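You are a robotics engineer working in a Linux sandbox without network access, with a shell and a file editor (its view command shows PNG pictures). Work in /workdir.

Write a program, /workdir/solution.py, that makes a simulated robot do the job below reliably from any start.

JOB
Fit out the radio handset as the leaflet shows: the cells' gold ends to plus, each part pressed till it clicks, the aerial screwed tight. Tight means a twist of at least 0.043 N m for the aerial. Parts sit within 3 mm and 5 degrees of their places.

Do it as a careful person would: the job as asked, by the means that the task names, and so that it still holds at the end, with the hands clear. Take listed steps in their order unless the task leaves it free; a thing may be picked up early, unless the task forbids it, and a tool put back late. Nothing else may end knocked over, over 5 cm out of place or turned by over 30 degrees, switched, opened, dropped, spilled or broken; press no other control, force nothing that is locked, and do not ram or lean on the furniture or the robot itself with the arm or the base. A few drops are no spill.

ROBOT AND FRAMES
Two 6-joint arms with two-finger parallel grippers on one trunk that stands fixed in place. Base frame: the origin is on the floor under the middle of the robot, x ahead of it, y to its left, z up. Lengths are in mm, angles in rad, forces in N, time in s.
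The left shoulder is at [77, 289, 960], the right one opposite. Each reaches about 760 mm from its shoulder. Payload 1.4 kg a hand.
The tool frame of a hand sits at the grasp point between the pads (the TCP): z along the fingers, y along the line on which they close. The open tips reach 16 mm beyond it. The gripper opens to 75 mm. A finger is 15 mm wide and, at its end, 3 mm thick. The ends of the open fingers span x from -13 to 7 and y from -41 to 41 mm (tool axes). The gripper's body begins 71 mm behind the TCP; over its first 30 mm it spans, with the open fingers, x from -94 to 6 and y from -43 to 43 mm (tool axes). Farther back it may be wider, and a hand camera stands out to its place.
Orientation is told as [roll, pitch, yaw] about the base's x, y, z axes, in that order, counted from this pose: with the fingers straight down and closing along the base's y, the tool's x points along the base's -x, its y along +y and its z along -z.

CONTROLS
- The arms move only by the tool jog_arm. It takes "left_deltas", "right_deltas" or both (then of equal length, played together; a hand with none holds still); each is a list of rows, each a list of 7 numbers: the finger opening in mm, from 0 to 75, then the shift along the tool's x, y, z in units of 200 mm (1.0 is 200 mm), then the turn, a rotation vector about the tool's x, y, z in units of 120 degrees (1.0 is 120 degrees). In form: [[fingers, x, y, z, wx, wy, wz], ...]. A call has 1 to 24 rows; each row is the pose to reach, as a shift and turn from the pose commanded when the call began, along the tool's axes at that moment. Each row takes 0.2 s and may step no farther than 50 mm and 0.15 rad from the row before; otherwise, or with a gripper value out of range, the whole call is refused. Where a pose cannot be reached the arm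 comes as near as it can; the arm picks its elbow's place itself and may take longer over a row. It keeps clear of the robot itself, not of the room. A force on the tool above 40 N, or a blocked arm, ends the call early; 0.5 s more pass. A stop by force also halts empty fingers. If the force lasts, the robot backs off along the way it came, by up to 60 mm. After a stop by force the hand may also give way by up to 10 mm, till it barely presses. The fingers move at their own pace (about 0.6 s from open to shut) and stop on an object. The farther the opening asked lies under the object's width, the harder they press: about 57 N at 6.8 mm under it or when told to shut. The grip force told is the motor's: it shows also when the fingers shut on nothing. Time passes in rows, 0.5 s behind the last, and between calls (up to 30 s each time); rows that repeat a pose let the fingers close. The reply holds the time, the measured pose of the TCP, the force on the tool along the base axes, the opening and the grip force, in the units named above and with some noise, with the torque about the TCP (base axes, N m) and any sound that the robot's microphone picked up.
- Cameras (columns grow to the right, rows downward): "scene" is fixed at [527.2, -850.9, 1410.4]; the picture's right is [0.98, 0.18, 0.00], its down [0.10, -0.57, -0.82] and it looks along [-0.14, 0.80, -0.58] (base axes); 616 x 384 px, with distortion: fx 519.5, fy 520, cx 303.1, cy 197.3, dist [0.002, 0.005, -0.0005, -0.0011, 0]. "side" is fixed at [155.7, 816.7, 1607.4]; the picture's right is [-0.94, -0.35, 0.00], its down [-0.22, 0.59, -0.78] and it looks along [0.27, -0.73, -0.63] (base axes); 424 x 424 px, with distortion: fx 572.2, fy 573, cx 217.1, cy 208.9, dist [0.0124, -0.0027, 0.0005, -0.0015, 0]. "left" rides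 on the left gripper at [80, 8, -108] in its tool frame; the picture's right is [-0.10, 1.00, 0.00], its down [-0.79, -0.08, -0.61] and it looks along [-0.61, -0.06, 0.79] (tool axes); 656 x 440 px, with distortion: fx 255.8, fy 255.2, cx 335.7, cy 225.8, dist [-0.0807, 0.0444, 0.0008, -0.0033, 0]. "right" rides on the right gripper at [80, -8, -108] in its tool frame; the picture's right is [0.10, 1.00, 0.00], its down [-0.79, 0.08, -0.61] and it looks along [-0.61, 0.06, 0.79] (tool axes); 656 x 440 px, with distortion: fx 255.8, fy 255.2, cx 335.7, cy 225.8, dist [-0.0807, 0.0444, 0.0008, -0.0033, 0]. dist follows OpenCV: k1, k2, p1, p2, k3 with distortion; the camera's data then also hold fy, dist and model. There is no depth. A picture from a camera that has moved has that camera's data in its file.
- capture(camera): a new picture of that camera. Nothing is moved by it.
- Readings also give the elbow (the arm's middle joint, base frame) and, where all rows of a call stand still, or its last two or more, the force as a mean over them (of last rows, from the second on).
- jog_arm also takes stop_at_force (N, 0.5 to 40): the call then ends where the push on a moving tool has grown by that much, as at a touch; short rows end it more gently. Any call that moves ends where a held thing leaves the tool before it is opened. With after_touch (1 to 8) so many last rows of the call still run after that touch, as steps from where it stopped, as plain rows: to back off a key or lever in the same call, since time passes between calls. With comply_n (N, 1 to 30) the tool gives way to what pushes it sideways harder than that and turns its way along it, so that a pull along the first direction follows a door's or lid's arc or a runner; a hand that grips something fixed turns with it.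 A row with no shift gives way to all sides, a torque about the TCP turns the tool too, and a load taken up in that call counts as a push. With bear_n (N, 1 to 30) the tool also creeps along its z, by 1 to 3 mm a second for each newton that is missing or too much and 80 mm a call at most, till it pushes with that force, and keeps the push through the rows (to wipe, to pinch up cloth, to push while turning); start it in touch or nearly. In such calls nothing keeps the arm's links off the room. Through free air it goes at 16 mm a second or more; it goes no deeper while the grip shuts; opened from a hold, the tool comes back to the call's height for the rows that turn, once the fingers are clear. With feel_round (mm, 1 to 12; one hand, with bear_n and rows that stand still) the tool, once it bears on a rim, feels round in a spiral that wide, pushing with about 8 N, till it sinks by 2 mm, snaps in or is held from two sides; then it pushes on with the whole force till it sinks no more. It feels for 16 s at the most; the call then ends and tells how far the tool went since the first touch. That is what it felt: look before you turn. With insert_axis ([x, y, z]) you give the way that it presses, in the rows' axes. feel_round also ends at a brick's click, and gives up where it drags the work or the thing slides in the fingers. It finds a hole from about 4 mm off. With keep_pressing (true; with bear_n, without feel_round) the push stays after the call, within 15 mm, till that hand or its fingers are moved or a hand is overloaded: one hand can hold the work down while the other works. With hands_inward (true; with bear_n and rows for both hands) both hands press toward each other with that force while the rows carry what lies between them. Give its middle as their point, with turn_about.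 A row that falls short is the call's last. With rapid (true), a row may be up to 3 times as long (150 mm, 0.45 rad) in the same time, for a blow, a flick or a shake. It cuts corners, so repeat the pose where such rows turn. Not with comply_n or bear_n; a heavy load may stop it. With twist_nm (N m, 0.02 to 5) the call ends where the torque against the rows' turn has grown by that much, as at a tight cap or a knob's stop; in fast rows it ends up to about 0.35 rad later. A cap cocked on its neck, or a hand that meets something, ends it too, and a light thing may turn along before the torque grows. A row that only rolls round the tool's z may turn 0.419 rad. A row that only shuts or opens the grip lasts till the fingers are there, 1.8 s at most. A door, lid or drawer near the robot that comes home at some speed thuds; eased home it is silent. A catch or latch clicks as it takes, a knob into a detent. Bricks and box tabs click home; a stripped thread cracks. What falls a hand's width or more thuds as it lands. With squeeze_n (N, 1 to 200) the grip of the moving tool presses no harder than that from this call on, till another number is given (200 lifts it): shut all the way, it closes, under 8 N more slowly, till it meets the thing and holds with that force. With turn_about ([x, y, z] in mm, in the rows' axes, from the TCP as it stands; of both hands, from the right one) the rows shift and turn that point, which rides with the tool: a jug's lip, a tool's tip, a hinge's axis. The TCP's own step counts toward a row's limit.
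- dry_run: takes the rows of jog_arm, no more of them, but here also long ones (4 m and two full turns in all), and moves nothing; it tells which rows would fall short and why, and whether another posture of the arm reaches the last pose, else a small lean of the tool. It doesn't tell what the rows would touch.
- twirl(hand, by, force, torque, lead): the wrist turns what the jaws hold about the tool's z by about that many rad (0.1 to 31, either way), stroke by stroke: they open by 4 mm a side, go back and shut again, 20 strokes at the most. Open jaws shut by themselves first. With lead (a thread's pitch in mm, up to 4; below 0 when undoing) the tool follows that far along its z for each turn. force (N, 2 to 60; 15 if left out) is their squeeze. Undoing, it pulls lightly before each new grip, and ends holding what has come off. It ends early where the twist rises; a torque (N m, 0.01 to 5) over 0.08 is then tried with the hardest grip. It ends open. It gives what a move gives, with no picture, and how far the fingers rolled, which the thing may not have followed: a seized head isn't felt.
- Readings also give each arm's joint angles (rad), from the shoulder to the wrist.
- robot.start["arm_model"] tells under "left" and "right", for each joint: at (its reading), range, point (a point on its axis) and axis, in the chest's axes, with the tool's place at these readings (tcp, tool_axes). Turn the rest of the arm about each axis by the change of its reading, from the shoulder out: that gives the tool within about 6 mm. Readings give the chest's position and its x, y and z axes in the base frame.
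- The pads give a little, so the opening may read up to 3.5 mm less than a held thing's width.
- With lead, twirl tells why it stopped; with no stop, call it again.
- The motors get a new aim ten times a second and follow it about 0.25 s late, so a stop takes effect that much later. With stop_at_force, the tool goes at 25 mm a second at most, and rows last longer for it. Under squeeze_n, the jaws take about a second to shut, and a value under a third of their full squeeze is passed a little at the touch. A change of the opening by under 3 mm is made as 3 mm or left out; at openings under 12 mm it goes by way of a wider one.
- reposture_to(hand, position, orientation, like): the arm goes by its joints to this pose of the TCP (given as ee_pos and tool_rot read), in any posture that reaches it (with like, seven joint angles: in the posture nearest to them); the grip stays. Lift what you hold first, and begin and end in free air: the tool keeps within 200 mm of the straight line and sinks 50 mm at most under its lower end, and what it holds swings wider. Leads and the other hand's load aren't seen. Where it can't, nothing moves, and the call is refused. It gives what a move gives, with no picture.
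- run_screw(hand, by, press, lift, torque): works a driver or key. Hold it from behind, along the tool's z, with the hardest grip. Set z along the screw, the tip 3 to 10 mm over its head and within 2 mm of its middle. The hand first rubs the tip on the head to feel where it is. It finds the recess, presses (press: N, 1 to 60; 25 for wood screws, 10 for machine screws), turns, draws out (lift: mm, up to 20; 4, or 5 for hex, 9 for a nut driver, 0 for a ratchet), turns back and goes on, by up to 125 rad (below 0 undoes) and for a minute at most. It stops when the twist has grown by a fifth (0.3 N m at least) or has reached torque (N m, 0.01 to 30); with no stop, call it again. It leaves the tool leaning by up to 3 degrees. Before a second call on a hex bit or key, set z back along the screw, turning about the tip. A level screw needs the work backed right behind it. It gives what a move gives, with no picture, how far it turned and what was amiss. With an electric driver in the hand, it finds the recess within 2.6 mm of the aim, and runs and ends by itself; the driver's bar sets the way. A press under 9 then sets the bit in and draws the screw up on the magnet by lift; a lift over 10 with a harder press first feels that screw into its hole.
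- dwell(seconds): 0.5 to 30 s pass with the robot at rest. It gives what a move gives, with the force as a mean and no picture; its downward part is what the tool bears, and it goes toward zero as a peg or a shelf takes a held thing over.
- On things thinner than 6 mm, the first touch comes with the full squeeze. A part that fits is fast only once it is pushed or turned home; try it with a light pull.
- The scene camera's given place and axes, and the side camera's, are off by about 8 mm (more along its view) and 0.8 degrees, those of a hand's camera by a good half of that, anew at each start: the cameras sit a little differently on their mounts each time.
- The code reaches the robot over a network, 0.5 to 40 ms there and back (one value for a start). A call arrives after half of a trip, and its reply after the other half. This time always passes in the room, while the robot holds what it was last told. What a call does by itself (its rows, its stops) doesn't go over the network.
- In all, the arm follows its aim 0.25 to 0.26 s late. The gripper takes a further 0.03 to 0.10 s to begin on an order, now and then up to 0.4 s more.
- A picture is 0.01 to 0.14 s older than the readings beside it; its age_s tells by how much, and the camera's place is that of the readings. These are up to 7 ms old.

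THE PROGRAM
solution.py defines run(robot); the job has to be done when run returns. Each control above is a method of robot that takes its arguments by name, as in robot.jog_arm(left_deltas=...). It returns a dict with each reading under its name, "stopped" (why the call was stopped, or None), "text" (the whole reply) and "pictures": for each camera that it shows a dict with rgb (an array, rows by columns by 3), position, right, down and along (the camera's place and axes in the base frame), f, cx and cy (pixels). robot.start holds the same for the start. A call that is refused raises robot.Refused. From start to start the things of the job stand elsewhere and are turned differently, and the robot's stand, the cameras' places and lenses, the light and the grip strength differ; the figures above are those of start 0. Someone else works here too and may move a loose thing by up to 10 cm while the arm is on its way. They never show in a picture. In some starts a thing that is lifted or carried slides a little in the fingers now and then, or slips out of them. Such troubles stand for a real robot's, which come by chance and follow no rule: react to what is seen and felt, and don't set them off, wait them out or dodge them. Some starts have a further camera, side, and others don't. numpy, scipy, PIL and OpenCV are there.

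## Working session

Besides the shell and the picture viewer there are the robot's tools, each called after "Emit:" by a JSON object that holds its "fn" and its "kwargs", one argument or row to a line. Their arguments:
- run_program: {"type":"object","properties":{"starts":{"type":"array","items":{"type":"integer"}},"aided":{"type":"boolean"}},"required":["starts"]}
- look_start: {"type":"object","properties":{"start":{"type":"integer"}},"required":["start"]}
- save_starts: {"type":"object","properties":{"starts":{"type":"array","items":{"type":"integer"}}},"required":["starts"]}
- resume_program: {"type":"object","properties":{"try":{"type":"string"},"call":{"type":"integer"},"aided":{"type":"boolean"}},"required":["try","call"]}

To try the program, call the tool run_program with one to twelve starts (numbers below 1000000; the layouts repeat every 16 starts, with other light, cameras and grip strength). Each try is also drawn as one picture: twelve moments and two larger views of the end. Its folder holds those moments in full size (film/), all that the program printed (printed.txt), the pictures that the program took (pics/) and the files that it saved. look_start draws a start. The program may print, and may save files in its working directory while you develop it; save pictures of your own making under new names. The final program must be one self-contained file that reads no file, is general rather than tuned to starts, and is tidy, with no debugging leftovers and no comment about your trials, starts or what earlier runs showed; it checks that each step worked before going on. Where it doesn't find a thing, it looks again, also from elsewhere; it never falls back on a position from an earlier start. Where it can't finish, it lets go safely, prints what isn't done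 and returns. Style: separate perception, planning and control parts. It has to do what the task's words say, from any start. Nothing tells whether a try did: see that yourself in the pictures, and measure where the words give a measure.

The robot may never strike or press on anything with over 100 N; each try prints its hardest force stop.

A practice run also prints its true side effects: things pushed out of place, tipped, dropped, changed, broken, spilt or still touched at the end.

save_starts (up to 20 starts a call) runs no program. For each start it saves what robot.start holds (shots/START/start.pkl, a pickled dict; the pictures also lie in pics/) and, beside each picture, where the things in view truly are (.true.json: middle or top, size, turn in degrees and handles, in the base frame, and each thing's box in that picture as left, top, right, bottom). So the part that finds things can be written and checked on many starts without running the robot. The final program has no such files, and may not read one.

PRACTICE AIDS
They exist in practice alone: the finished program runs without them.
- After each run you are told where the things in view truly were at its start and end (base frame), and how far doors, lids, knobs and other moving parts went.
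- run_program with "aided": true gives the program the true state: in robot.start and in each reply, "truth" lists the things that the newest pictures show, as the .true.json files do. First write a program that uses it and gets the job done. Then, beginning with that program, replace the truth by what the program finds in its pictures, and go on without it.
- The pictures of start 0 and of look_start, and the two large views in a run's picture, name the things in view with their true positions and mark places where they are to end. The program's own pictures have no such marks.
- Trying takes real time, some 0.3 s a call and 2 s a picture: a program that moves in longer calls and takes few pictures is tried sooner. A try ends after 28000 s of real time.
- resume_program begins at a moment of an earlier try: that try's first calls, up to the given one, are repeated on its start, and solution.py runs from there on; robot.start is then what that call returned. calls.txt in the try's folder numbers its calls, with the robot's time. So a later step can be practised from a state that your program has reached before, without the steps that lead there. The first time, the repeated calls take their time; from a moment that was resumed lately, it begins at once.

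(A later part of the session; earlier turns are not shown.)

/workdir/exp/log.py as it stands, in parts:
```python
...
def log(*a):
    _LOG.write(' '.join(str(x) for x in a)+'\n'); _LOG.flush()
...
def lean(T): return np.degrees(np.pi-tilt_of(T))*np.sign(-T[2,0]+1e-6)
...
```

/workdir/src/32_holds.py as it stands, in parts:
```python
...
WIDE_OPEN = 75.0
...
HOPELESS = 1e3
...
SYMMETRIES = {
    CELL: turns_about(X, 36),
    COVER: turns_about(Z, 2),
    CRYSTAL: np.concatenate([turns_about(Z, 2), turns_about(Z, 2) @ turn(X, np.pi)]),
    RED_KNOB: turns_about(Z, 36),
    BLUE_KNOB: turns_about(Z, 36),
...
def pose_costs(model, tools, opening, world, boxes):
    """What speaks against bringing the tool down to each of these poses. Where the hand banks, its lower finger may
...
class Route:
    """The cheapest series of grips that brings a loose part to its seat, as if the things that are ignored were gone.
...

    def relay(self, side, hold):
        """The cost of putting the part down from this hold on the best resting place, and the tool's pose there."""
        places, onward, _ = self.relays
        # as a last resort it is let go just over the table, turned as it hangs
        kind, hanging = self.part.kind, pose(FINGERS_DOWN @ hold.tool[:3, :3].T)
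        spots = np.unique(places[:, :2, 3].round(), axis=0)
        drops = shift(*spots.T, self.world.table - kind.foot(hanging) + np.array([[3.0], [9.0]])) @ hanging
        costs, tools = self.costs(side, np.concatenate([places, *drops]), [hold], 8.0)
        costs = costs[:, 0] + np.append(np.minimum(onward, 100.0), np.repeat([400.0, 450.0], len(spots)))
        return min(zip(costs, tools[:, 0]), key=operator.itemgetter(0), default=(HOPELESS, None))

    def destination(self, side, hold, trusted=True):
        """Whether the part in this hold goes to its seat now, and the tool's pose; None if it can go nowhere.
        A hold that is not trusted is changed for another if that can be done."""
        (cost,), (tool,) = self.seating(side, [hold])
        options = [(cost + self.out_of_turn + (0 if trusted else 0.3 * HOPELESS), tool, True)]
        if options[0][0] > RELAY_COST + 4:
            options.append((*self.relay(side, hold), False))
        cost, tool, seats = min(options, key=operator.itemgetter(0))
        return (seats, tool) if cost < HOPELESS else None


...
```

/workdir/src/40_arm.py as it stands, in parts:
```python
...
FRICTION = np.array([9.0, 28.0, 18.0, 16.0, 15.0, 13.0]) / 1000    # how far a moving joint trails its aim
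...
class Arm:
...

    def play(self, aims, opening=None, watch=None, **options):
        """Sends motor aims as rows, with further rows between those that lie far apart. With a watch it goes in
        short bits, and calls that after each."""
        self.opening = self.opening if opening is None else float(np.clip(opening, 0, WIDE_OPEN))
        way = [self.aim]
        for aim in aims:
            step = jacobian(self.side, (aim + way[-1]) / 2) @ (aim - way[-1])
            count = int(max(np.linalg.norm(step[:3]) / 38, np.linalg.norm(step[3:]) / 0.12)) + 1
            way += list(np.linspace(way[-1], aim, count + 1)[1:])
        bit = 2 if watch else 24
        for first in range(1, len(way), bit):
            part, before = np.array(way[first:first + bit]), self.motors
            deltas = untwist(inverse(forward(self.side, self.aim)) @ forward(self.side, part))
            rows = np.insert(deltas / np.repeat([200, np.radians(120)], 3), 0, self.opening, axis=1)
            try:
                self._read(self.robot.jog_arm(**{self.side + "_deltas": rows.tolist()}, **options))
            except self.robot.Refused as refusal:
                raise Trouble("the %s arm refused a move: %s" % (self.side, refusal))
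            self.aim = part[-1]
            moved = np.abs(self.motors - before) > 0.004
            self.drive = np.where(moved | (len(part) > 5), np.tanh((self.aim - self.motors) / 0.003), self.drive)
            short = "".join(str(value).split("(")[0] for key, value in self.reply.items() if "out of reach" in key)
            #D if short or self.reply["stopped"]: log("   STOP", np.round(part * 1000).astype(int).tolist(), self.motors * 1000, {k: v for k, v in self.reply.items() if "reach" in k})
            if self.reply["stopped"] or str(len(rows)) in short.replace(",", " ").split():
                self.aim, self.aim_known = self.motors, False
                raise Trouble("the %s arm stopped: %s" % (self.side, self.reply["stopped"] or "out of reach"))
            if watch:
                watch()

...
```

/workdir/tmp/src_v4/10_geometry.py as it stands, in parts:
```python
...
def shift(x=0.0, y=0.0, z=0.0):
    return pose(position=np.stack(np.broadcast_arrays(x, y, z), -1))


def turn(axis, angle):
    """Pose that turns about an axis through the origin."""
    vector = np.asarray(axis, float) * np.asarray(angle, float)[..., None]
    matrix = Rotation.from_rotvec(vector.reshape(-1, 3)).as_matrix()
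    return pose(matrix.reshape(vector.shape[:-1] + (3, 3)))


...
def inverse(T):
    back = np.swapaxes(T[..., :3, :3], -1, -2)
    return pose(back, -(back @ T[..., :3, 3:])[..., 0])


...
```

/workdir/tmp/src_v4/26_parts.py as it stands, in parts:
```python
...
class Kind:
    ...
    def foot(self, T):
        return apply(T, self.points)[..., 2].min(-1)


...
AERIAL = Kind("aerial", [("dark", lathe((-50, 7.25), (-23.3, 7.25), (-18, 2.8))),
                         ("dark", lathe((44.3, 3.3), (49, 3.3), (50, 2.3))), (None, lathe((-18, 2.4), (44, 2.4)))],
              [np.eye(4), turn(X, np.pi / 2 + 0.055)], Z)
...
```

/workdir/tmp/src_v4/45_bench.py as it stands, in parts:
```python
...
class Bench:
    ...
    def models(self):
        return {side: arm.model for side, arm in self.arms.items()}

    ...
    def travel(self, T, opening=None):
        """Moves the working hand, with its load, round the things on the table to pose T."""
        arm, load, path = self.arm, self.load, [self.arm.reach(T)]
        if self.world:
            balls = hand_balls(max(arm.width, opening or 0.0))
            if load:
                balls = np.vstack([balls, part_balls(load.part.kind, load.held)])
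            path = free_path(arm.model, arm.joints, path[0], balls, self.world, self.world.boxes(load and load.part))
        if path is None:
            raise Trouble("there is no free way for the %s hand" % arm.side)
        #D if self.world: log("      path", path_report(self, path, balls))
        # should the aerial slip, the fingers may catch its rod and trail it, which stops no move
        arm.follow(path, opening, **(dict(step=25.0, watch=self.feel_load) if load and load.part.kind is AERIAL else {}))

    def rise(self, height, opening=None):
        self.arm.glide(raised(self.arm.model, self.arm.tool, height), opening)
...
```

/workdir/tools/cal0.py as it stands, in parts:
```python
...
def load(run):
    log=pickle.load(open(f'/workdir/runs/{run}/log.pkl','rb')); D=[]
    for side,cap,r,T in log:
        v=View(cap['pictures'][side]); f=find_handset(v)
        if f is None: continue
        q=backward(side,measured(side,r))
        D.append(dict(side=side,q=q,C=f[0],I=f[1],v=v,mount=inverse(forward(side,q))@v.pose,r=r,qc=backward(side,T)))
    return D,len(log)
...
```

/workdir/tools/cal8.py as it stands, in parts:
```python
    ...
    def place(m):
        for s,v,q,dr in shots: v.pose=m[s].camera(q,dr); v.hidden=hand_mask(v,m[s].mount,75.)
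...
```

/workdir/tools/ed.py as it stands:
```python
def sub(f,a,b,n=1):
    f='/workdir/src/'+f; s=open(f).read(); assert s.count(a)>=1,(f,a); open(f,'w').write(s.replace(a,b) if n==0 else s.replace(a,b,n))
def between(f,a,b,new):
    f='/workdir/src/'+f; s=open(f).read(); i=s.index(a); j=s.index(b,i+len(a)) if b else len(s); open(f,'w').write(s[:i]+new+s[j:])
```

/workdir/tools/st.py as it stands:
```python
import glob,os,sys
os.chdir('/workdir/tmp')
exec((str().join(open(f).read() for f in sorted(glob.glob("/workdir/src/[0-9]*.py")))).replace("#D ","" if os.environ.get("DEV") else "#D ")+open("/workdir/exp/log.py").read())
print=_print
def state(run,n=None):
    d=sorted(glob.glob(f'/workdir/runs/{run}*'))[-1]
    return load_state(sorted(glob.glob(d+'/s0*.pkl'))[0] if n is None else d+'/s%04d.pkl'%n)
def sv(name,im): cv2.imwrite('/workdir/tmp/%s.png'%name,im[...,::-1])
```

```bash
cd /workdir && grep -n "def foot" -B22 -A8 src/26_parts.py; cat tools/ed.py; cat exp/log.py
```

```text
1-# ======================================================================================
2-# Perception: the loose parts. A part's frame lies at its middle, turned like the handset's
3-# when the part is in its seat.
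4-# ======================================================================================
5-
6-class Kind:
7-    """A sort of thing: its convex, coloured pieces and the ways it can rest on a level top."""
8-
9-    def __init__(self, name, pieces, rests, axis=None):
10-        self.name, self.pieces, self.axis = name, pieces, axis
11-        self.solids = [points for _, points in pieces]
12-        self.points = np.vstack(self.solids)
13-        self.half = np.abs(self.points).max(0)
14-        self.rests = [shift(z=-apply(T, self.points)[:, 2].min()) @ T for T in rests]
15-
16:    def foot(self, T):
17-        return apply(T, self.points)[..., 2].min(-1)
18-
19-
20-def lying(points):
21-    return points[:, [2, 0, 1]]
22-
23-
24-def knob(colour):
def sub(f,a,b,n=1):
    f='/workdir/src/'+f; s=open(f).read(); assert s.count(a)>=1,(f,a); open(f,'w').write(s.replace(a,b) if n==0 else s.replace(a,b,n))
def between(f,a,b,new):
    f='/workdir/src/'+f; s=open(f).read(); i=s.index(a); j=s.index(b,i+len(a)) if b else len(s); open(f,'w').write(s[:i]+new+s[j:])


import pickle,os,re,time,sys
np.set_printoptions(precision=1,suppress=True,linewidth=190,floatmode='fixed')
_LOG=open('log.txt','w')
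def log(*a):
    _LOG.write(' '.join(str(x) for x in a)+'\n'); _LOG.flush()
_print=print
def print(*a):
    log(*a)
    if not str(a[0]).startswith(' ') or 'TROUBLE' in str(a[0]) or 'look round' in str(a[0]):
        if not str(a[0]).startswith(('FITTED','calibrated')): _print(*a)
def u8(rgb): return (np.clip(rgb/1.25,0,1)**.8*255).astype(np.uint8)
NPIC=[0]
def snap(name,v,items=(),zoom=2):
    im=u8(v.rgb/v.white); im=np.where(v.hidden[...,None]>0,np.uint8(im*.8+np.array([30,0,30])),im); im=cv2.resize(im,None,fx=zoom,fy=zoom,interpolation=cv2.INTER_CUBIC)
    for T,pcs in items:
        for col,pl,px,o in outline(v,T,pcs):
            e=edge_offsets(v,col,px,o,3)
            for p,k in zip(px,e): cv2.circle(im,tuple(((p+.5)*zoom-.5).round().astype(int).tolist()),1,(0,255,0) if abs(k)<1.3 else (255,0,255) if k!=k else (255,255,0),-1)
    NPIC[0]+=1; cv2.imwrite('d%03d_%s.jpg'%(NPIC[0],name),im[...,::-1]); log('      [d%03d]'%NPIC[0])
    pickle.dump((dict(focal=v.focal,centre=v.centre,dist=v.dist,pose=v.pose,hidden=v.hidden,rgb=v.rgb,white=v.white),[T for T,_ in items]),open('d%03d_%s.pkl'%(NPIC[0],name),'wb'))
def deg(T): v=untwist(T); return np.r_[v[:3],np.degrees(v[3:])]
def lean(T): return np.degrees(np.pi-tilt_of(T))*np.sign(-T[2,0]+1e-6)
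_get_ready=Bench.get_ready
def get_ready(self):
    _get_ready(self); w=self.world
    pickle.dump(dict(H=w.handset,models={s:(a.model.told_mount,a.model.errors,a.whites) for s,a in self.arms.items()},parts=[p.pose for p in w.parts],holder=w.holder,leaflet=w.leaflet and tuple(w.leaflet),clutter=[tuple(b) for b in w.clutter],ground=w.ground),open('world.pkl','wb'))
Bench.get_ready=get_ready
_TRUTH={}
_look=Arm.look
def look(self):
    cap=self.robot.capture
    class R:
        def __getattr__(s,k): return getattr(robot,k)
        def capture(s,**k):
            r=cap(**k); _TRUTH['t']=r.get('truth') or []; return r
    robot=self.robot; self.robot=R()
    try: return _look(self)
    finally: self.robot=robot
Arm.look=look
def tell(*names):
    t=_TRUTH.get('t',[]); t=t if isinstance(t,list) else t.get('things',[])
    s=[(x['name'][:8],x['centre'],x.get('yaw'),x.get('tilt')) for x in t if any(n in x['name'] for n in names)]
    if s: log('     T',*s)
import io
class _P(pickle.Pickler):
    def persistent_id(s,o):
        if isinstance(o,Kind): return ('k',o.name)
        if isinstance(o,type) and globals().get(o.__name__) is o and o.__module__==Kind.__module__: return ('c',o.__name__)
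        if isinstance(o,Counted): return ('r',0)
        if o is X or o is Y or o is Z: return ('a',int(o.argmax()))
class _U(pickle.Unpickler):
    robot=None
    def persistent_load(s,p):
        if p[0]=='k': return next(k for k in globals().values() if isinstance(k,Kind) and k.name==p[1])
        return globals()[p[1]] if p[0]=='c' else (X,Y,Z)[p[1]] if p[0]=='a' else s.robot
class Counted:
    n=0
    def __init__(s,r): s.r=r; s.start=r.start; s.Refused=r.Refused
    def __getattr__(s,k):
        f=getattr(s.r,k)
        def call(**a):
            Counted.n+=1; return f(**a)
        return call
def save_state(bench,tag=''):
    keep={s:a.reply for s,a in bench.arms.items()}
    for a in bench.arms.values(): a.reply={k:v for k,v in a.reply.items() if k not in('pictures','truth')}
    _P(open('s%04d.pkl'%Counted.n,'wb')).dump(bench); log('  @%d'%Counted.n,tag)
    for s,a in bench.arms.items(): a.reply=keep[s]
def load_state(f,robot=None):
    u=_U(open(f,'rb')); u.robot=robot; b=u.load()
    if not hasattr(b.world,'mishaps'): b.world.mishaps={s:[] for s in SIDES}
    for p in b.world.parts: p.__dict__.setdefault('in_way_of',None)
    b.world.__dict__.setdefault('feet',[])
    return b
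_run=run
def run(robot):
    if 'RESUME' not in globals(): return _run(Counted(robot))
    robot=Counted(robot); Counted.n=RESUME[1]
    b=load_state('/workdir/runs/%s/s%04d.pkl'%RESUME,robot)
    if 'hook' in globals() and hook(b): return
    globals()['Bench']=lambda r:b; b.get_ready=lambda:None
    _save=save_state
    def save(bench,tag=''):
        del b.get_ready; k=globals()['Bench']; globals()['Bench']=type(b); _save(bench,tag); globals()['Bench']=k; b.get_ready=lambda:None
    globals()['save_state']=save
    _run(robot)
def path_report(b,path,balls):
    q=np.vstack([b.arm.joints,path]); q=np.vstack([np.linspace(a,c,12) for a,c in zip(q,q[1:])]); c,r=arm_balls(b.arm.model,q,balls)
    g=clearance(c,r,b.world.boxes(b.load and b.load.part)); return 'gaps %d %d %d | %d'%(g[0],g.min(),g[-1],g[12:24].min())
```

```bash
cd /workdir && cp -r src tmp/src_v5 && cat > tmp/e.py <<'E'
exec(open('/workdir/tools/ed.py').read())
between('32_holds.py','    def relay(self, side, hold):','    def destination(','''    def relay(self, side, hold):
        """The cost of putting the part down from this hold on the best resting place, and the tool's pose there.
        As a last resort it is let go aslant, just over that place."""
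        (places, onward, _), kind, held = self.relays, self.part.kind, inverse(hold.tool)
        places = places[:, None] @ SYMMETRIES[kind]
        for swing, height in [(0.0, 0.0), *itertools.product((0.1, -0.1, 0.3, -0.3, 0.8, -0.8, 1.5, -1.5), (1.0, 9.0))]:
            aslant = places @ turn(held[1, :3], swing)
            tools = shift(z=kind.foot(places) - kind.foot(aslant) + height) @ aslant @ hold.tool
            costs = pose_costs(self.models[side], tools, min(hold.width + 8, WIDE_OPEN), self.world, self.boxes)
            costs += np.minimum(onward, 100.0)[:, None] + 400.0 * bool(swing)
            if costs.min(initial=HOPELESS) < HOPELESS:
                return costs.min(), tools.reshape(-1, 4, 4)[costs.argmin()]
        return HOPELESS, None

''')
sub('40_arm.py','''            if self.reply["stopped"] or str(len(rows))''','''            self.aim_known = self.aim_known and not short
            if self.reply["stopped"] or str(len(rows))''')
sub('40_arm.py','''    def play(self, aims,''','''    def check_aim(self):
        """In free air the joints come close to their aims; if they do not, the robot is aiming elsewhere."""
        #D log("      path lag", np.round((self.aim - self.motors) * 1000).astype(int), "%.2f" % (np.abs(self.aim - self.motors) / (2 * FRICTION + 0.012)).max())
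        self.aim_known = self.aim_known and bool((np.abs(self.aim - self.motors) < 2 * FRICTION + 0.012).all())

    def play(self, aims,''')
sub('45_bench.py','''if load and load.part.kind is AERIAL else {}))
''','''if load and load.part.kind is AERIAL else {}))
        arm.check_aim()
''')
E
python3 tmp/e.py; sed -n 1,75p src/10_geometry.py; cat > tmp/t1.py <<'E'
exec(open('/workdir/tools/st.py').read())
import time
b=state('048_start118',236)
ld=b.load
r=Route(b.models,b.world,ld.part); r.relays; t=time.time()
c,T=r.relay('left',ld.present_hold); print(c,T,lean(T),T@ld.held,time.time()-t)
c,T=r.relay('left',ld.hold); print(c,T,lean(T))
E
python3 tmp/t1.py
```

```text
# ======================================================================================
# Geometry and kinematics. Poses are 4 x 4 matrices in mm; most helpers take batches.
# ======================================================================================

X, Y, Z = np.eye(3)
FINGERS_DOWN = np.diag([-1.0, 1.0, -1.0])
SIDES = {"left": 1, "right": -1}
JOINT_LOW = np.array([-2.58, -1.535, 0.55, -1.535, 0.035, -2.059])
JOINT_HIGH = np.array([3.01, 2.059, 3.054, 1.535, 3.106, 2.059])
ARM_BASE = np.array([60.0, 300.0, 960.0])
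SHOULDER, UPPER_ARM, FOREARM, WRIST, HAND = 20.0, 264.0, (245.0, 60.0), 74.0, (166.3, 44.0)


def unit(v):
    return v / np.maximum(np.linalg.norm(v, axis=-1, keepdims=True), 1e-12)


def pose(rotation=np.eye(3), position=(0.0, 0.0, 0.0)):
    rotation, position = np.asarray(rotation, float), np.asarray(position, float)
    out = np.zeros(np.broadcast_shapes(rotation.shape[:-2], position.shape[:-1]) + (4, 4))
    out[..., :3, :3], out[..., :3, 3], out[..., 3, 3] = rotation, position, 1.0
    return out


def shift(x=0.0, y=0.0, z=0.0):
    return pose(position=np.stack(np.broadcast_arrays(x, y, z), -1))


def turn(axis, angle):
    """Pose that turns about an axis through the origin."""
    vector = np.asarray(axis, float) * np.asarray(angle, float)[..., None]
    matrix = Rotation.from_rotvec(vector.reshape(-1, 3)).as_matrix()
    return pose(matrix.reshape(vector.shape[:-1] + (3, 3)))


def about(point, angle):
    """Pose that turns about the upright through a point."""
    return pose(position=point) @ turn(Z, angle) @ pose(position=-point)


def twist(v):
    """Pose from three shifts and a rotation vector."""
    v = np.asarray(v, float)
    return pose(position=v[..., :3]) @ turn(v[..., 3:], 1.0)


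def untwist(T):
    vector = Rotation.from_matrix(T[..., :3, :3].reshape(-1, 3, 3)).as_rotvec()
    return np.concatenate([T[..., :3, 3], vector.reshape(T.shape[:-2] + (3,))], -1)


def inverse(T):
    back = np.swapaxes(T[..., :3, :3], -1, -2)
    return pose(back, -(back @ T[..., :3, 3:])[..., 0])


def apply(T, points):
    """Points (... x 3) under one pose, or points (n x 3) under a batch of poses."""
    offset = T[:3, 3] if T.ndim == 2 else T[..., None, :3, 3]
    return np.asarray(points, float) @ np.swapaxes(T[..., :3, :3], -1, -2) + offset


def blend(start, end, fractions):
    """Poses along the straight way from start to end."""
    fractions = np.asarray(fractions, float)
    turning = untwist(inverse(start) @ end)[3:]
    way = start @ turn(turning, fractions)
    way[..., :3, 3] = start[:3, 3] + fractions[..., None] * (end - start)[:3, 3]
    return way


def tilt_of(T):
    """Angle between a pose's z axis and the upright."""
    return np.arccos(np.clip(T[..., 2, 2], -1.0, 1.0))

412.9443237141828 [[ -0.2   0.9   0.3 618.6]
 [  0.6   0.4  -0.7 227.1]
 [ -0.8   0.0  -0.6 764.8]
 [  0.0   0.0   0.0   1.0]] 50.42259080710334 [[  0.4   0.9  -0.3 630.0]
 [ -0.9   0.3  -0.2 200.0]
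 [ -0.1   0.3   0.9 748.9]
 [  0.0   0.0   0.0   1.0]] 0.05472254753112793
12.803011571927591 [[ -0.3   0.9   0.3 617.8]
 [  0.6   0.4  -0.7 229.4]
 [ -0.7   0.0  -0.7 756.4]
 [  0.0   0.0   0.0   1.0]] 46.99999999999998
```

```bash
cd /workdir && awk '/FITTED red/,/FITTED blue/' runs/047_start60/log.txt | grep -v 'path\| trim \|fits\|\[d' | cut -c1-160 | head -150
```

```text
FITTED red knob clock 618.5
  @318 
  take blue knob left cost 2.2 lean 30 skew 0.0 opening 38 [617.6  82.1 749.9]
    part [ 9.2  2.8  0.3  0.0 -0.0 -1.1]
    part [ 1.6 -0.1  1.0  0.0 -0.0 -0.3]
    part [-0.2  0.7  0.4  0.0 -0.0  0.0]
    width 16.1 of 17.5 [ 0.8 -0.8  0.3  0.1  0.1 -0.2]
    held False [-0.2 -0.0 -0.2] [-0.1  0.1  0.1] w 16.8
  @331 
  deliver blue knob seat lean 30 [288.4  59.8 809.1]
    held False [-0.2  0.5 -0.3] [-0.2 -0.6  0.1] w 16.3
    handset moved [-0.1 -1.2  0.9 -0.1 -0.2 -0.0]
    held False [-0.1  0.0  0.1] [ 0.0  0.3 -0.0] w 16.3
    handset moved [ 0.4 -0.6 -0.6 -0.1  0.1  0.1]
    trimmed [-0.4  2.6 15.5] [-0.4 -0.3 -0.2] [-1.8  1.3  0.1] w 16.3 
    lowered [ 1.1 -1.3  7.5] [-1.8 -0.8 -0.1] [-1.5  1.8  1.4] w 16.3 
    sunk [ 1.9 -1.8  5.9] [-1.9 -0.7 -0.4] [-1.8  3.8 11.9] w 16.3 
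    try [0.0 0.0] sight [0.8 0.6] height 5.9
    held False [-0.1  0.1  0.0] [ 0.0  0.1 -0.0] w 16.3
    handset moved [ 0.4  0.4 -0.0  0.0 -0.1  0.0]
    trimmed [-1.6  4.5 15.4] [-0.1 -0.2 -0.0] [-0.8  1.0  0.4] w 16.3 
    lowered [-0.5  0.6  7.3] [-1.4 -0.5 -0.1] [-2.2  1.7  2.8] w 16.3 
    sunk [-0.3  0.2  5.9] [-1.5 -0.5 -0.1] [-1.6  2.7 12.0] w 16.3 
    try [-0.4  0.7] sight [0.8 0.6] height 5.9
    held False [ 0.0 -0.0 -0.0] [-0.0 -0.1  0.0] w 16.3
    handset moved [-0.3 -0.3 -0.0 -0.0  0.0  0.0]
    trimmed [-1.6  2.6 15.6] [ 0.2 -0.4  0.0] [-1.4  1.4  0.3] w 16.3 
    lowered [-0.0 -1.4  7.1] [-1.2 -0.9  0.1] [-1.7  2.3  2.2] w 16.3 
    sunk [ 1.6 -1.5  5.8] [-1.3 -0.8 -0.2] [-1.2  2.2 11.2] w 16.3 
    try [-1.0 -0.4] sight [0.8 0.6] height 5.8
    held False [-0.0  0.0  0.0] [ 0.0  0.0 -0.0] w 16.3
    handset moved [-0.1  0.2 -0.1  0.1  0.0 -0.1]
    trimmed [-0.2  4.0 15.3] [-0.2 -0.1  0.2] [-1.1  1.0 -0.2] w 16.3 
    lowered [1.1 0.0 7.2] [-1.6 -0.5  0.2] [-2.3  2.9  2.2] w 16.6 
    sunk [ 1.0 -0.3  6.0] [-1.6 -0.6  0.2] [-1.0  3.7 11.8] w 16.6 
    try [0.6 1.0] sight [0.8 0.6] height 6.0
    held False [-0.0  0.0  0.0] [-0.0  0.1  0.0] w 16.6
    handset moved [ 0.3 -0.1  0.1 -0.0 -0.0 -0.1]
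    trimmed [-2.8  3.0 15.8] [-0.1  0.2  0.2] [-1.1  1.6  0.2] w 16.6 
    lowered [-1.2 -1.0  7.0] [-1.6 -0.3  0.2] [-1.2  2.3  1.8] w 16.6 
    sunk [-0.5 -1.3  5.6] [-1.7 -0.3  0.0] [-1.5  3.7 12.6] w 16.6 
    try [-1.9  0.1] sight [0.8 0.6] height 5.6
    held False [ 0.0  0.0 -0.0] [-0.0 -0.1 -0.0] w 16.6
    handset moved [-0.2  0.2 -0.1  0.0  0.0  0.0]
    trimmed [-0.1  5.2 15.8] [ 0.1 -0.3 -0.0] [-1.6  1.3  0.5] w 16.6 
    lowered [1.5 1.1 7.2] [-1.3 -0.8 -0.0] [-2.1  2.3  2.3] w 16.6 
    sunk [2.7 1.0 5.8] [-1.4 -0.8 -0.2] [-0.3  3.8 11.4] w 16.6 
    try [0.5 2.1] sight [0.8 0.6] height 5.8
    held False [-0.0  0.0  0.0] [ 0.0  0.0 -0.0] w 16.6
    handset moved [ 0.0 -0.0 -0.0 -0.1 -0.0  0.0]
    trimmed [-2.5  4.1 16.1] [-0.1 -0.3 -0.1] [-1.6  1.9  0.2] w 16.6 
    lowered [-1.2 -0.3  7.2] [-1.6 -0.8 -0.0] [-2.5  1.4  2.5] w 16.6 
    sunk [-0.3 -0.6  5.9] [-1.6 -1.0 -0.1] [-1.4  2.7 12.0] w 16.6 
    try [-2.0  1.2] sight [0.8 0.6] height 5.9
    held False [ 0.0 -0.0 -0.0] [-0.0 -0.0 -0.0] w 16.6
    handset moved [-0.0 -0.1  0.0  0.1 -0.0 -0.0]
    trimmed [-1.2  5.6 15.7] [-0.0  0.1  0.1] [-1.5  1.1 -0.0] w 16.6 
    lowered [0.2 1.5 7.1] [-1.4 -0.4  0.1] [-2.8  1.6  2.7] w 16.6 
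    sunk [0.1 1.3 5.9] [-1.5 -0.4  0.2] [-1.4  2.5 12.4] w 16.6 
    try [-0.5  2.5] sight [0.8 0.6] height 5.9
    held False [-0.0 -0.0  0.0] [-0.1  0.0  0.1] w 16.6
    handset moved [ 0.1 -0.0  0.1 -0.0  0.0  0.0]
    trimmed [-3.5  5.3 16.5] [ 0.1 -0.2  0.0] [0.0 0.9 1.1] w 16.6 
    lowered [-2.4  1.4  7.3] [-1.3 -0.6  0.1] [-1.5  1.6  2.3] w 16.6 
    sunk [-2.1  1.4  6.0] [-1.3 -0.7  0.0] [-0.1  2.2 12.0] w 16.6 
    try [-2.6  1.8] sight [0.8 0.6] height 6.0
    held False [ 0.0  0.1 -0.0] [ 0.1 -0.0 -0.0] w 16.6
    handset moved [ 0.3 -0.1 -0.1 -0.1 -0.0  0.1]
    trimmed [-3.6  1.6 16.1] [-0.1  0.0 -0.3] [-1.8  1.4  0.3] w 16.6 
    lowered [-2.0 -3.1  7.0] [-1.7 -0.5 -0.2] [-1.4  1.4  1.5] w 16.6 
    sunk [-1.3 -3.3  5.9] [-1.8 -0.5 -0.1] [-0.5  2.5 12.2] w 16.6 
    try [-3.0 -1.0] sight [0.8 0.6] height 5.9
    held False [ 0.0 -0.0 -0.0] [ 0.0 -0.0 -0.0] w 16.6
    handset moved [-0.2  0.5  0.0  0.1 -0.0 -0.1]
    trimmed [ 1.6  4.1 15.5] [-0.2 -0.1 -0.0] [-1.3  0.5  0.5] w 16.6 
    lowered [ 2.7 -0.2  7.3] [-1.6 -0.5  0.0] [-1.0  1.5  1.3] w 16.6 
    sunk [ 2.4 -0.5  6.0] [-1.6 -0.5  0.0] [-1.9  2.3 10.9] w 16.6 
    try [2.2 1.1] sight [0.8 0.6] height 6.0
    held False [-0.1 -0.0  0.1] [-0.1  0.1  0.1] w 16.6
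    handset moved [-0.0 -0.3  0.0 -0.1  0.0  0.0]
    trimmed [-4.5  4.1 16.5] [0.3 0.1 0.2] [-0.6  0.8  0.2] w 16.6 
    lowered [-3.2 -0.3  7.2] [-1.3 -0.3  0.2] [-1.3  2.4  2.1] w 16.6 
    sunk [-2.2 -0.5  5.7] [-1.3 -0.4 -0.0] [-1.4  4.1 12.7] w 16.6 
    try [-3.3 -0.2] sight [0.8 0.6] height 5.7
    held False [-0.0  0.1  0.0] [-0.0  0.0  0.0] w 16.6
    handset moved [-0.1  0.1  0.0  0.1  0.0 -0.0]
    trimmed [ 0.6  6.4 16.2] [-0.2 -0.2  0.0] [-1.2  1.0  0.3] w 16.6 
    lowered [1.9 2.1 7.1] [-1.7 -0.6 -0.0] [-1.2  1.6  1.4] w 16.6 
    sunk [1.7 1.7 5.9] [-1.7 -0.6 -0.0] [-1.3  2.0 10.8] w 16.6 
    try [1.2 3.3] sight [0.8 0.6] height 5.9
    held False [ 0.0 -0.0 -0.0] [-0.0 -0.0  0.0] w 16.6
    handset moved [ 0.0  0.1 -0.1 -0.1  0.0  0.1]
    trimmed [-1.4  4.0 17.2] [ 0.0  0.0 -0.0] [-0.8  0.4  0.5] w 16.6 
    lowered [-0.1 -0.8  7.0] [-1.7 -0.5  0.0] [-2.8  1.8  1.9] w 16.6 
    sunk [ 0.9 -1.3  5.7] [-1.7 -0.7 -0.1] [-1.2  4.0 13.0] w 16.6 
    try [-0.5  0.8] sight [0.8 0.6] height 5.7
  TROUBLE the blue knob does not enter its seat clock 960.2
  @491 
  deliver blue knob relay lean 30 [385.5 -29.0 762.7]
    held False [0.0 0.1 0.0] [-0.0 -0.0  0.0] w 16.6
  @499 
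  take blue knob left cost 1.0 lean 0 skew 0.0 opening 38 [389.0 -29.6 749.9]
    part [-3.5  1.4  0.0 -0.0  0.0  0.9]
    part [ 0.4 -0.5  0.2 -0.0  0.0 -0.1]
    width 16.1 of 17.5 [-0.3 -0.2 -1.1  0.4 -0.3 -0.1]
    held False [ 0.1 -0.0  0.1] [-0.1 -0.0  0.0] w 16.1
  @509 
  deliver blue knob seat lean 0 [285.6  55.6 812.4]
    held False [-0.0 -0.1  0.0] [ 0.0 -0.2 -0.0] w 16.1
    handset moved [-0.8  1.5  0.7  0.1  0.1 -0.3]
    held False [0.1 0.0 0.0] [0.1 0.2 0.0] w 16.1
    handset moved [ 0.7 -0.9 -0.5  0.0 -0.1  0.2]
    trimmed [ 0.1  3.1 15.3] [-0.4 -0.0 -0.1] [-1.2  1.8  0.6] w 16.1 
    lowered [-0.3 -0.7  6.3] [-1.8 -0.0 -0.0] [-2.4  1.2  1.0] w 16.1 
    sunk [ 0.4 -0.6  0.0] [-1.8 -0.1 -0.2] [-0.6 -0.7  4.4] w 16.1 
    try [0.0 0.0] sight [1.0 0.2] height 0.0
    10 [ 1.9 -0.0 -0.5] [-1.7 -0.4 -0.2] [-0.6  0.5  6.6] w 16.1 
    16 [ 1.9  0.0 -1.7] [-1.7 -0.5 -0.1] [-0.4  1.0 13.6] w 16.1 
    22 [ 3.3  0.1 -3.5] [-1.6 -0.6 -0.2] [ 0.5  0.4 20.0] w 16.1 snap
FITTED blue knob clock 1042.8
```

```bash
cd /workdir && awk '/FITTED red/,/FITTED blue/' runs/047_start60/log.txt | grep '\[d\|take\|deliver' | tr '\n' ' '; cat tools/mo.py; sed -n 24,207p src/26_parts.py
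```

```text
  take blue knob left cost 2.2 lean 30 skew 0.0 opening 38 [617.6  82.1 749.9]       [d036]       [d037]       [d038]       [d039]   deliver blue knob seat lean 30 [288.4  59.8 809.1]       [d040]       [d041]       [d042]       [d043]       [d044]       [d045]       [d046]       [d047]       [d048]       [d049]       [d050]       [d051]       [d052]       [d053]       [d054]   deliver blue knob relay lean 30 [385.5 -29.0 762.7]       [d055]   take blue knob left cost 1.0 lean 0 skew 0.0 opening 38 [389.0 -29.6 749.9]       [d056]       [d057]       [d058]   deliver blue knob seat lean 0 [285.6  55.6 812.4]       [d059]       [d060] import sys,glob,cv2,numpy as np
# mo.py run pattern ncols [scale] [x0 y0 x1 y1]
run=sorted(glob.glob('/workdir/runs/%s*'%sys.argv[1]))[-1]; fs=sorted(f for p in sys.argv[2].split(',') for f in glob.glob(run+'/'+p+'.[pj][np]g')); n=int(sys.argv[3]); s=float(sys.argv[4]) if len(sys.argv)>4 else .5
ims=[]
for f in fs:
    m=cv2.imread(f)
    if len(sys.argv)>5: x0,y0,x1,y1=map(int,sys.argv[5:9]); m=m[y0:y1,x0:x1]
    m=cv2.resize(m,None,fx=s,fy=s,interpolation=cv2.INTER_AREA); cv2.putText(m,f.split('/')[-1][:-4],(4,14),0,.45,(0,0,255),1); ims.append(m)
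h,w=max(m.shape[0] for m in ims),max(m.shape[1] for m in ims); ims=[cv2.copyMakeBorder(m,0,h-m.shape[0],0,w-m.shape[1],0) for m in ims]
ims+=[ims[0]*0]*(-len(ims)%n); cv2.imwrite('/workdir/tmp/a.png',np.vstack([np.hstack(ims[k:k+n]) for k in range(0,len(ims),n)]))
def knob(colour):
    return Kind(colour + " knob", [(colour, lathe((-10.1, 7.2), (9.0, 7.2))),
                                   (colour, lathe((4.9, 8.75), (9.3, 8.75), (10.1, 7.95)))],
                [np.eye(4), turn(X, np.pi), turn(X, np.pi / 2 - 0.1)], Z)


CELL = Kind("cell", [("green", lying(lathe((-24.5, 7), (8, 7)))), ("gold", lying(lathe((8, 7), (24.5, 7))))],
            [np.eye(4)], X)
COVER = Kind("cover", [("black", block((-32.4, 32.4), (-26.9, 26.9), (-11.25, 11.25)))], [np.eye(4)])
CRYSTAL = Kind("crystal", [("orange", block((-8, 8), (-4, 4), (-12, 12)))],
               [turn(X, np.pi / 2), np.eye(4), turn(Y, np.pi / 2)])
RED_KNOB, BLUE_KNOB = knob("red"), knob("blue")
AERIAL = Kind("aerial", [("dark", lathe((-50, 7.25), (-23.3, 7.25), (-18, 2.8))),
                         ("dark", lathe((44.3, 3.3), (49, 3.3), (50, 2.3))), (None, lathe((-18, 2.4), (44, 2.4)))],
              [np.eye(4), turn(X, np.pi / 2 + 0.055)], Z)
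HOLDER = Kind("holder", [("wood", block((-38, 38), (-75, 75), (-4, 4)))], [np.eye(4)])


def showing(view, colour, points):
    """For each point 1 where the view shows this colour, 0 where another, NaN where nothing."""
    pixels = view.project(points).reshape(-1, 2)
    inside = view.inside(pixels)
    columns, rows = np.int32(np.where(inside[:, None], pixels + 0.5, 0)).T
    seen = inside & (view.blind_to(colour)[rows, columns] == 0)
    return np.where(seen, view.mask(colour)[rows, columns] / 255, np.nan).reshape(points.shape[:-1])


def mean_seen(values, axis):
    """Mean of the values that are not NaN, taken lower where they are few."""
    return np.nansum(values, axis) / (np.isfinite(values).sum(axis) + 0.3)


def blob_spots(views, kind, table):
    """Places where the views agree on a patch as coloured and as large as the kind's first piece."""
    colour, points = kind.pieces[0]
    sizes = np.sort(np.ptp(points, axis=0))
    least, most = 0.3 * sizes[0] * sizes[1], 2.6 * sizes[1] * sizes[2]
    heights, tracks = table + np.arange(2.0, 70.0, 3.0), []
    for view in views:
        _, _, stats, middles = cv2.connectedComponentsWithStats(view.mask(colour) & ~view.hidden)
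        areas, middles = stats[1:, 4][stats[1:, 4] > 15], middles[1:][stats[1:, 4] > 15]
        if len(areas):
            track = np.stack([view.on_level(middles, height) for height in heights], 1)
            local = apply(inverse(view.pose), track[:, 3])
            areas = areas * local[:, 2] ** 3 / np.linalg.norm(local, axis=1) / view.focal.prod()
            tracks += list(track[(areas > least) & (areas < most) & (np.linalg.norm(local, axis=1) < 700)])
    if not tracks:
        return []
    tracks = np.array(tracks)
    agreed = mean_seen(np.array([showing(view, colour, tracks) for view in views]), 0)
    weights = (agreed >= agreed.max(1, keepdims=True) - 0.03) * np.exp(-(heights - table) / 30)
    places = (tracks * weights[..., None]).sum(1) / weights.sum(1, keepdims=True)
    places, spots = places[agreed.max(1) > 0.55], []
    while len(places):
        near = np.linalg.norm(places[:, None] - places, axis=-1) < 6 + 0.25 * sizes[2]
        group = near[near.sum(1).argmax()]
        spots.append(np.median(places[group], 0))
        places = places[~group]
    return spots


def clear_views(views, kind, T, count=8):
    """The nearest views in which most of a thing at pose T would show."""
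    points = apply(T, kind.points)
    views = [view for view in views if np.isfinite(showing(view, kind.pieces[0][0], points)).mean() > 0.6]
    return sorted(views, key=lambda view: np.linalg.norm(view.pose[:3, 3] - T[:3, 3]))[:count]


def filling(views, pieces, poses):
    """How well the pieces' colours fill their shapes at each of these poses."""
    shares = []
    for colour, points in filter(operator.itemgetter(0), pieces):
        points = points[::max(1, len(points) // 12)]
        inner = np.vstack([points.mean(0) + share * (points - points.mean(0)) for share in (0.4, 0.8)])
        shares.append(mean_seen(np.array([showing(view, colour, apply(poses, inner)) for view in views]), (0, 2)))
    return 0.5 * (np.mean(shares, 0) + np.min(shares, 0))


def settled(kind, T, levels):
    """The nearest pose in which the thing rests on one of these levels, if there is one nearby."""
    for rest, level in itertools.product(kind.rests, levels):
        up, wanted = T[2, :3], rest[2, :3]
        if kind.axis is None:
            wanted = np.abs(wanted) * np.where(up < 0, -1, 1)
        else:
            along = wanted @ kind.axis
            wanted = along * kind.axis + np.sqrt(max(1 - along ** 2, 0)) * unit(up - (up @ kind.axis) * kind.axis)
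        if up @ wanted > np.cos(0.13) and T[2, 3] - level - rest[2, 3] < 4:
            level_pose = T @ turn(np.cross(wanted, up), 1.0)
            level_pose[2, 3] = level + rest[2, 3]
            return level_pose
    return None


def refine_part(views, kind, guess, levels):
    """Fits a part that lies about at the guessed pose. Returns its pose and how well it matched."""
    views, reach = clear_views(views, kind, guess), max(6.0, 0.25 * kind.half[:2].max())
    if not views:
        return guess, 0.0
    T, met, _ = fit_outline(views, kind.pieces, guess, spread([reach, reach, 2.0], [0.05, 0.05, 0.3]), reach, 1.0)
    level_pose = settled(kind, T, levels)
    if level_pose is not None:
        T, met, _ = fit_outline(views, kind.pieces, level_pose, spread([3, 3, 0.3], [0.003, 0.003, 0.1]), 3.0, 1.0)
    return T, met * min(1.0, filling(views, kind.pieces, T[None])[0] / 0.75)


def guesses(views, kind, spot, rest, levels):
    """The likeliest poses of a thing that rests in a given way with its first piece near a spot."""
    upright = kind.axis is not None and abs(rest[2, :3] @ kind.axis) > 0.9
    turns = turn(Z, np.linspace(0, 2 * np.pi, 1 if upright else 36, endpoint=False))
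    turned = pose(position=spot) @ turns @ pose(rest[:3, :3]) @ pose(position=-kind.pieces[0][1].mean(0))
    lifts = np.array(levels) - kind.foot(turned[0])
    for lift in [*lifts[(lifts > -12) & (lifts < 14)], *[0.0] * int(lifts.max() < -3)]:
        poses = pose(position=block((-3, 0, 3), (-3, 0, 3), (lift,)))[:, None] @ turned
        fills = filling(views, kind.pieces, poses.reshape(-1, 4, 4)).reshape(poses.shape[:2])
        best = fills.max(0).argmax()
        for k in [best, (best + 9) % 36] if kind.axis is None else [best]:
            if fills[:, k].max() > max(0.45, fills.max() - 0.15):
                yield poses[fills[:, k].argmax(), k]


def find_parts(views, kind, levels, least=0.45):
    """Poses of all things of a kind in the views, the best match first; levels start with the table's."""
    found = []
    for spot in blob_spots(views, kind, levels[0]):
        near = clear_views(views, kind, pose(position=spot))
        for index, rest in enumerate(kind.rests if near else ()):
            fits = [refine_part(views, kind, guess, levels) for guess in guesses(near, kind, spot, rest, levels)]
            found += [(T, met - 0.04 * (index > 0)) for T, met in fits]
    kept = []
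    for T, met in sorted(found, key=lambda fit: -fit[1]):
        if met > least and all(np.linalg.norm((T - other)[:3, 3]) > 13 for other, _ in kept):
            kept.append((T, met))
    return kept


def visible_share(view, kind, T):
    """How much of a part at pose T the view would show."""
    colour, points = kind.pieces[0]
    points = np.vstack([points, (points + points.mean(0)) / 2])
    return np.isfinite(showing(view, colour, apply(T, points))).mean()


def spot_part(view, kind, rough, doubt):
    """The pose of a part that rests within doubt mm of a rough pose, from one near view; None if it is not there."""
    T, match, _ = fit_outline([view], kind.pieces, rough, spread([doubt, doubt, 0.6, 0.003, 0.003, doubt / 40]),
                              2 + 1.2 * doubt)
    seen = match > 0.45 and visible_share(view, kind, T) > 0.55 and filling([view], kind.pieces[:1], T[None])[0] > 0.3
    return T if seen else None


def fit_held_part(view, kind, held, slides):
    """How well a held part fits the view, its pose, and whether it has slipped. It is taken to sit about at held
    unless it fits far better after a slide in these directions or a swing between the pads."""
    play = np.diag(np.square([0.6, 0.4, 0.6, 0.01, 0.015, 0.01]))
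    slips = np.array([np.append(2.5 * slide * (1, 0, 1), np.zeros(3)) for slide in slides]
                     + [0.05 * np.append(np.cross(Y, held[:3, 3] - 10 * Z), Y)])
    T, match, _ = fit_outline([view], kind.pieces, held, np.linalg.inv(play), 2.0)
    fits = [(match, T, False)]
    for reach in (3.0, 7.0, 12.0):
        T, match, _ = fit_outline([view], kind.pieces, held, np.linalg.inv(play + slips.T @ slips), reach)
        fits.append((match - 0.15 - 0.01 * np.linalg.norm((T - held)[:3, 3]), T, True))
    #D log("      fits", [round(float(f[0]), 2) for f in fits])
    return max(fits, key=operator.itemgetter(0))


def spot_held_part(view, mount, kind, held, slides):
    """A held part's pose in the tool frame, and whether it has slipped; None if it does not show."""
    match, T, slipped = fit_held_part(view.placed(mount), kind, held, slides)
    return (T, slipped) if match > 0.35 else None


def find_held_part(view, mount, kind, held, down):
    """The pose in the tool frame of a part that has slid far down between the pads; None if it does not show."""
    view, pad = view.placed(mount), np.array([0.0, 0.0, TIP - 6])
    slid = pose(position=np.arange(0, 2 * kind.half.max(), 3.0)[:, None] * unit(down * (1, 0, 1))) @ held
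    swings = pose(position=pad) @ turn(Y, np.radians(np.arange(-45, 46, 3))) @ pose(position=-pad)
    poses = (swings[:, None] @ slid).reshape(-1, 4, 4)
    fills = filling([view], kind.pieces[:1], poses) + 0.3 * filling([view], kind.pieces, poses)
    match, T, _ = max((fit_held_part(view, kind, guess, [down]) for guess in poses[np.argsort(-fills)[:6]]),
                      key=operator.itemgetter(0))
    return T if match > 0.45 else None
```

```bash
cd /workdir && python3 tools/mo.py 047_start60 'd041*,d042*,d059*,d060*' 2 1.2 380 130 960 560
```

```text
(no output)
```

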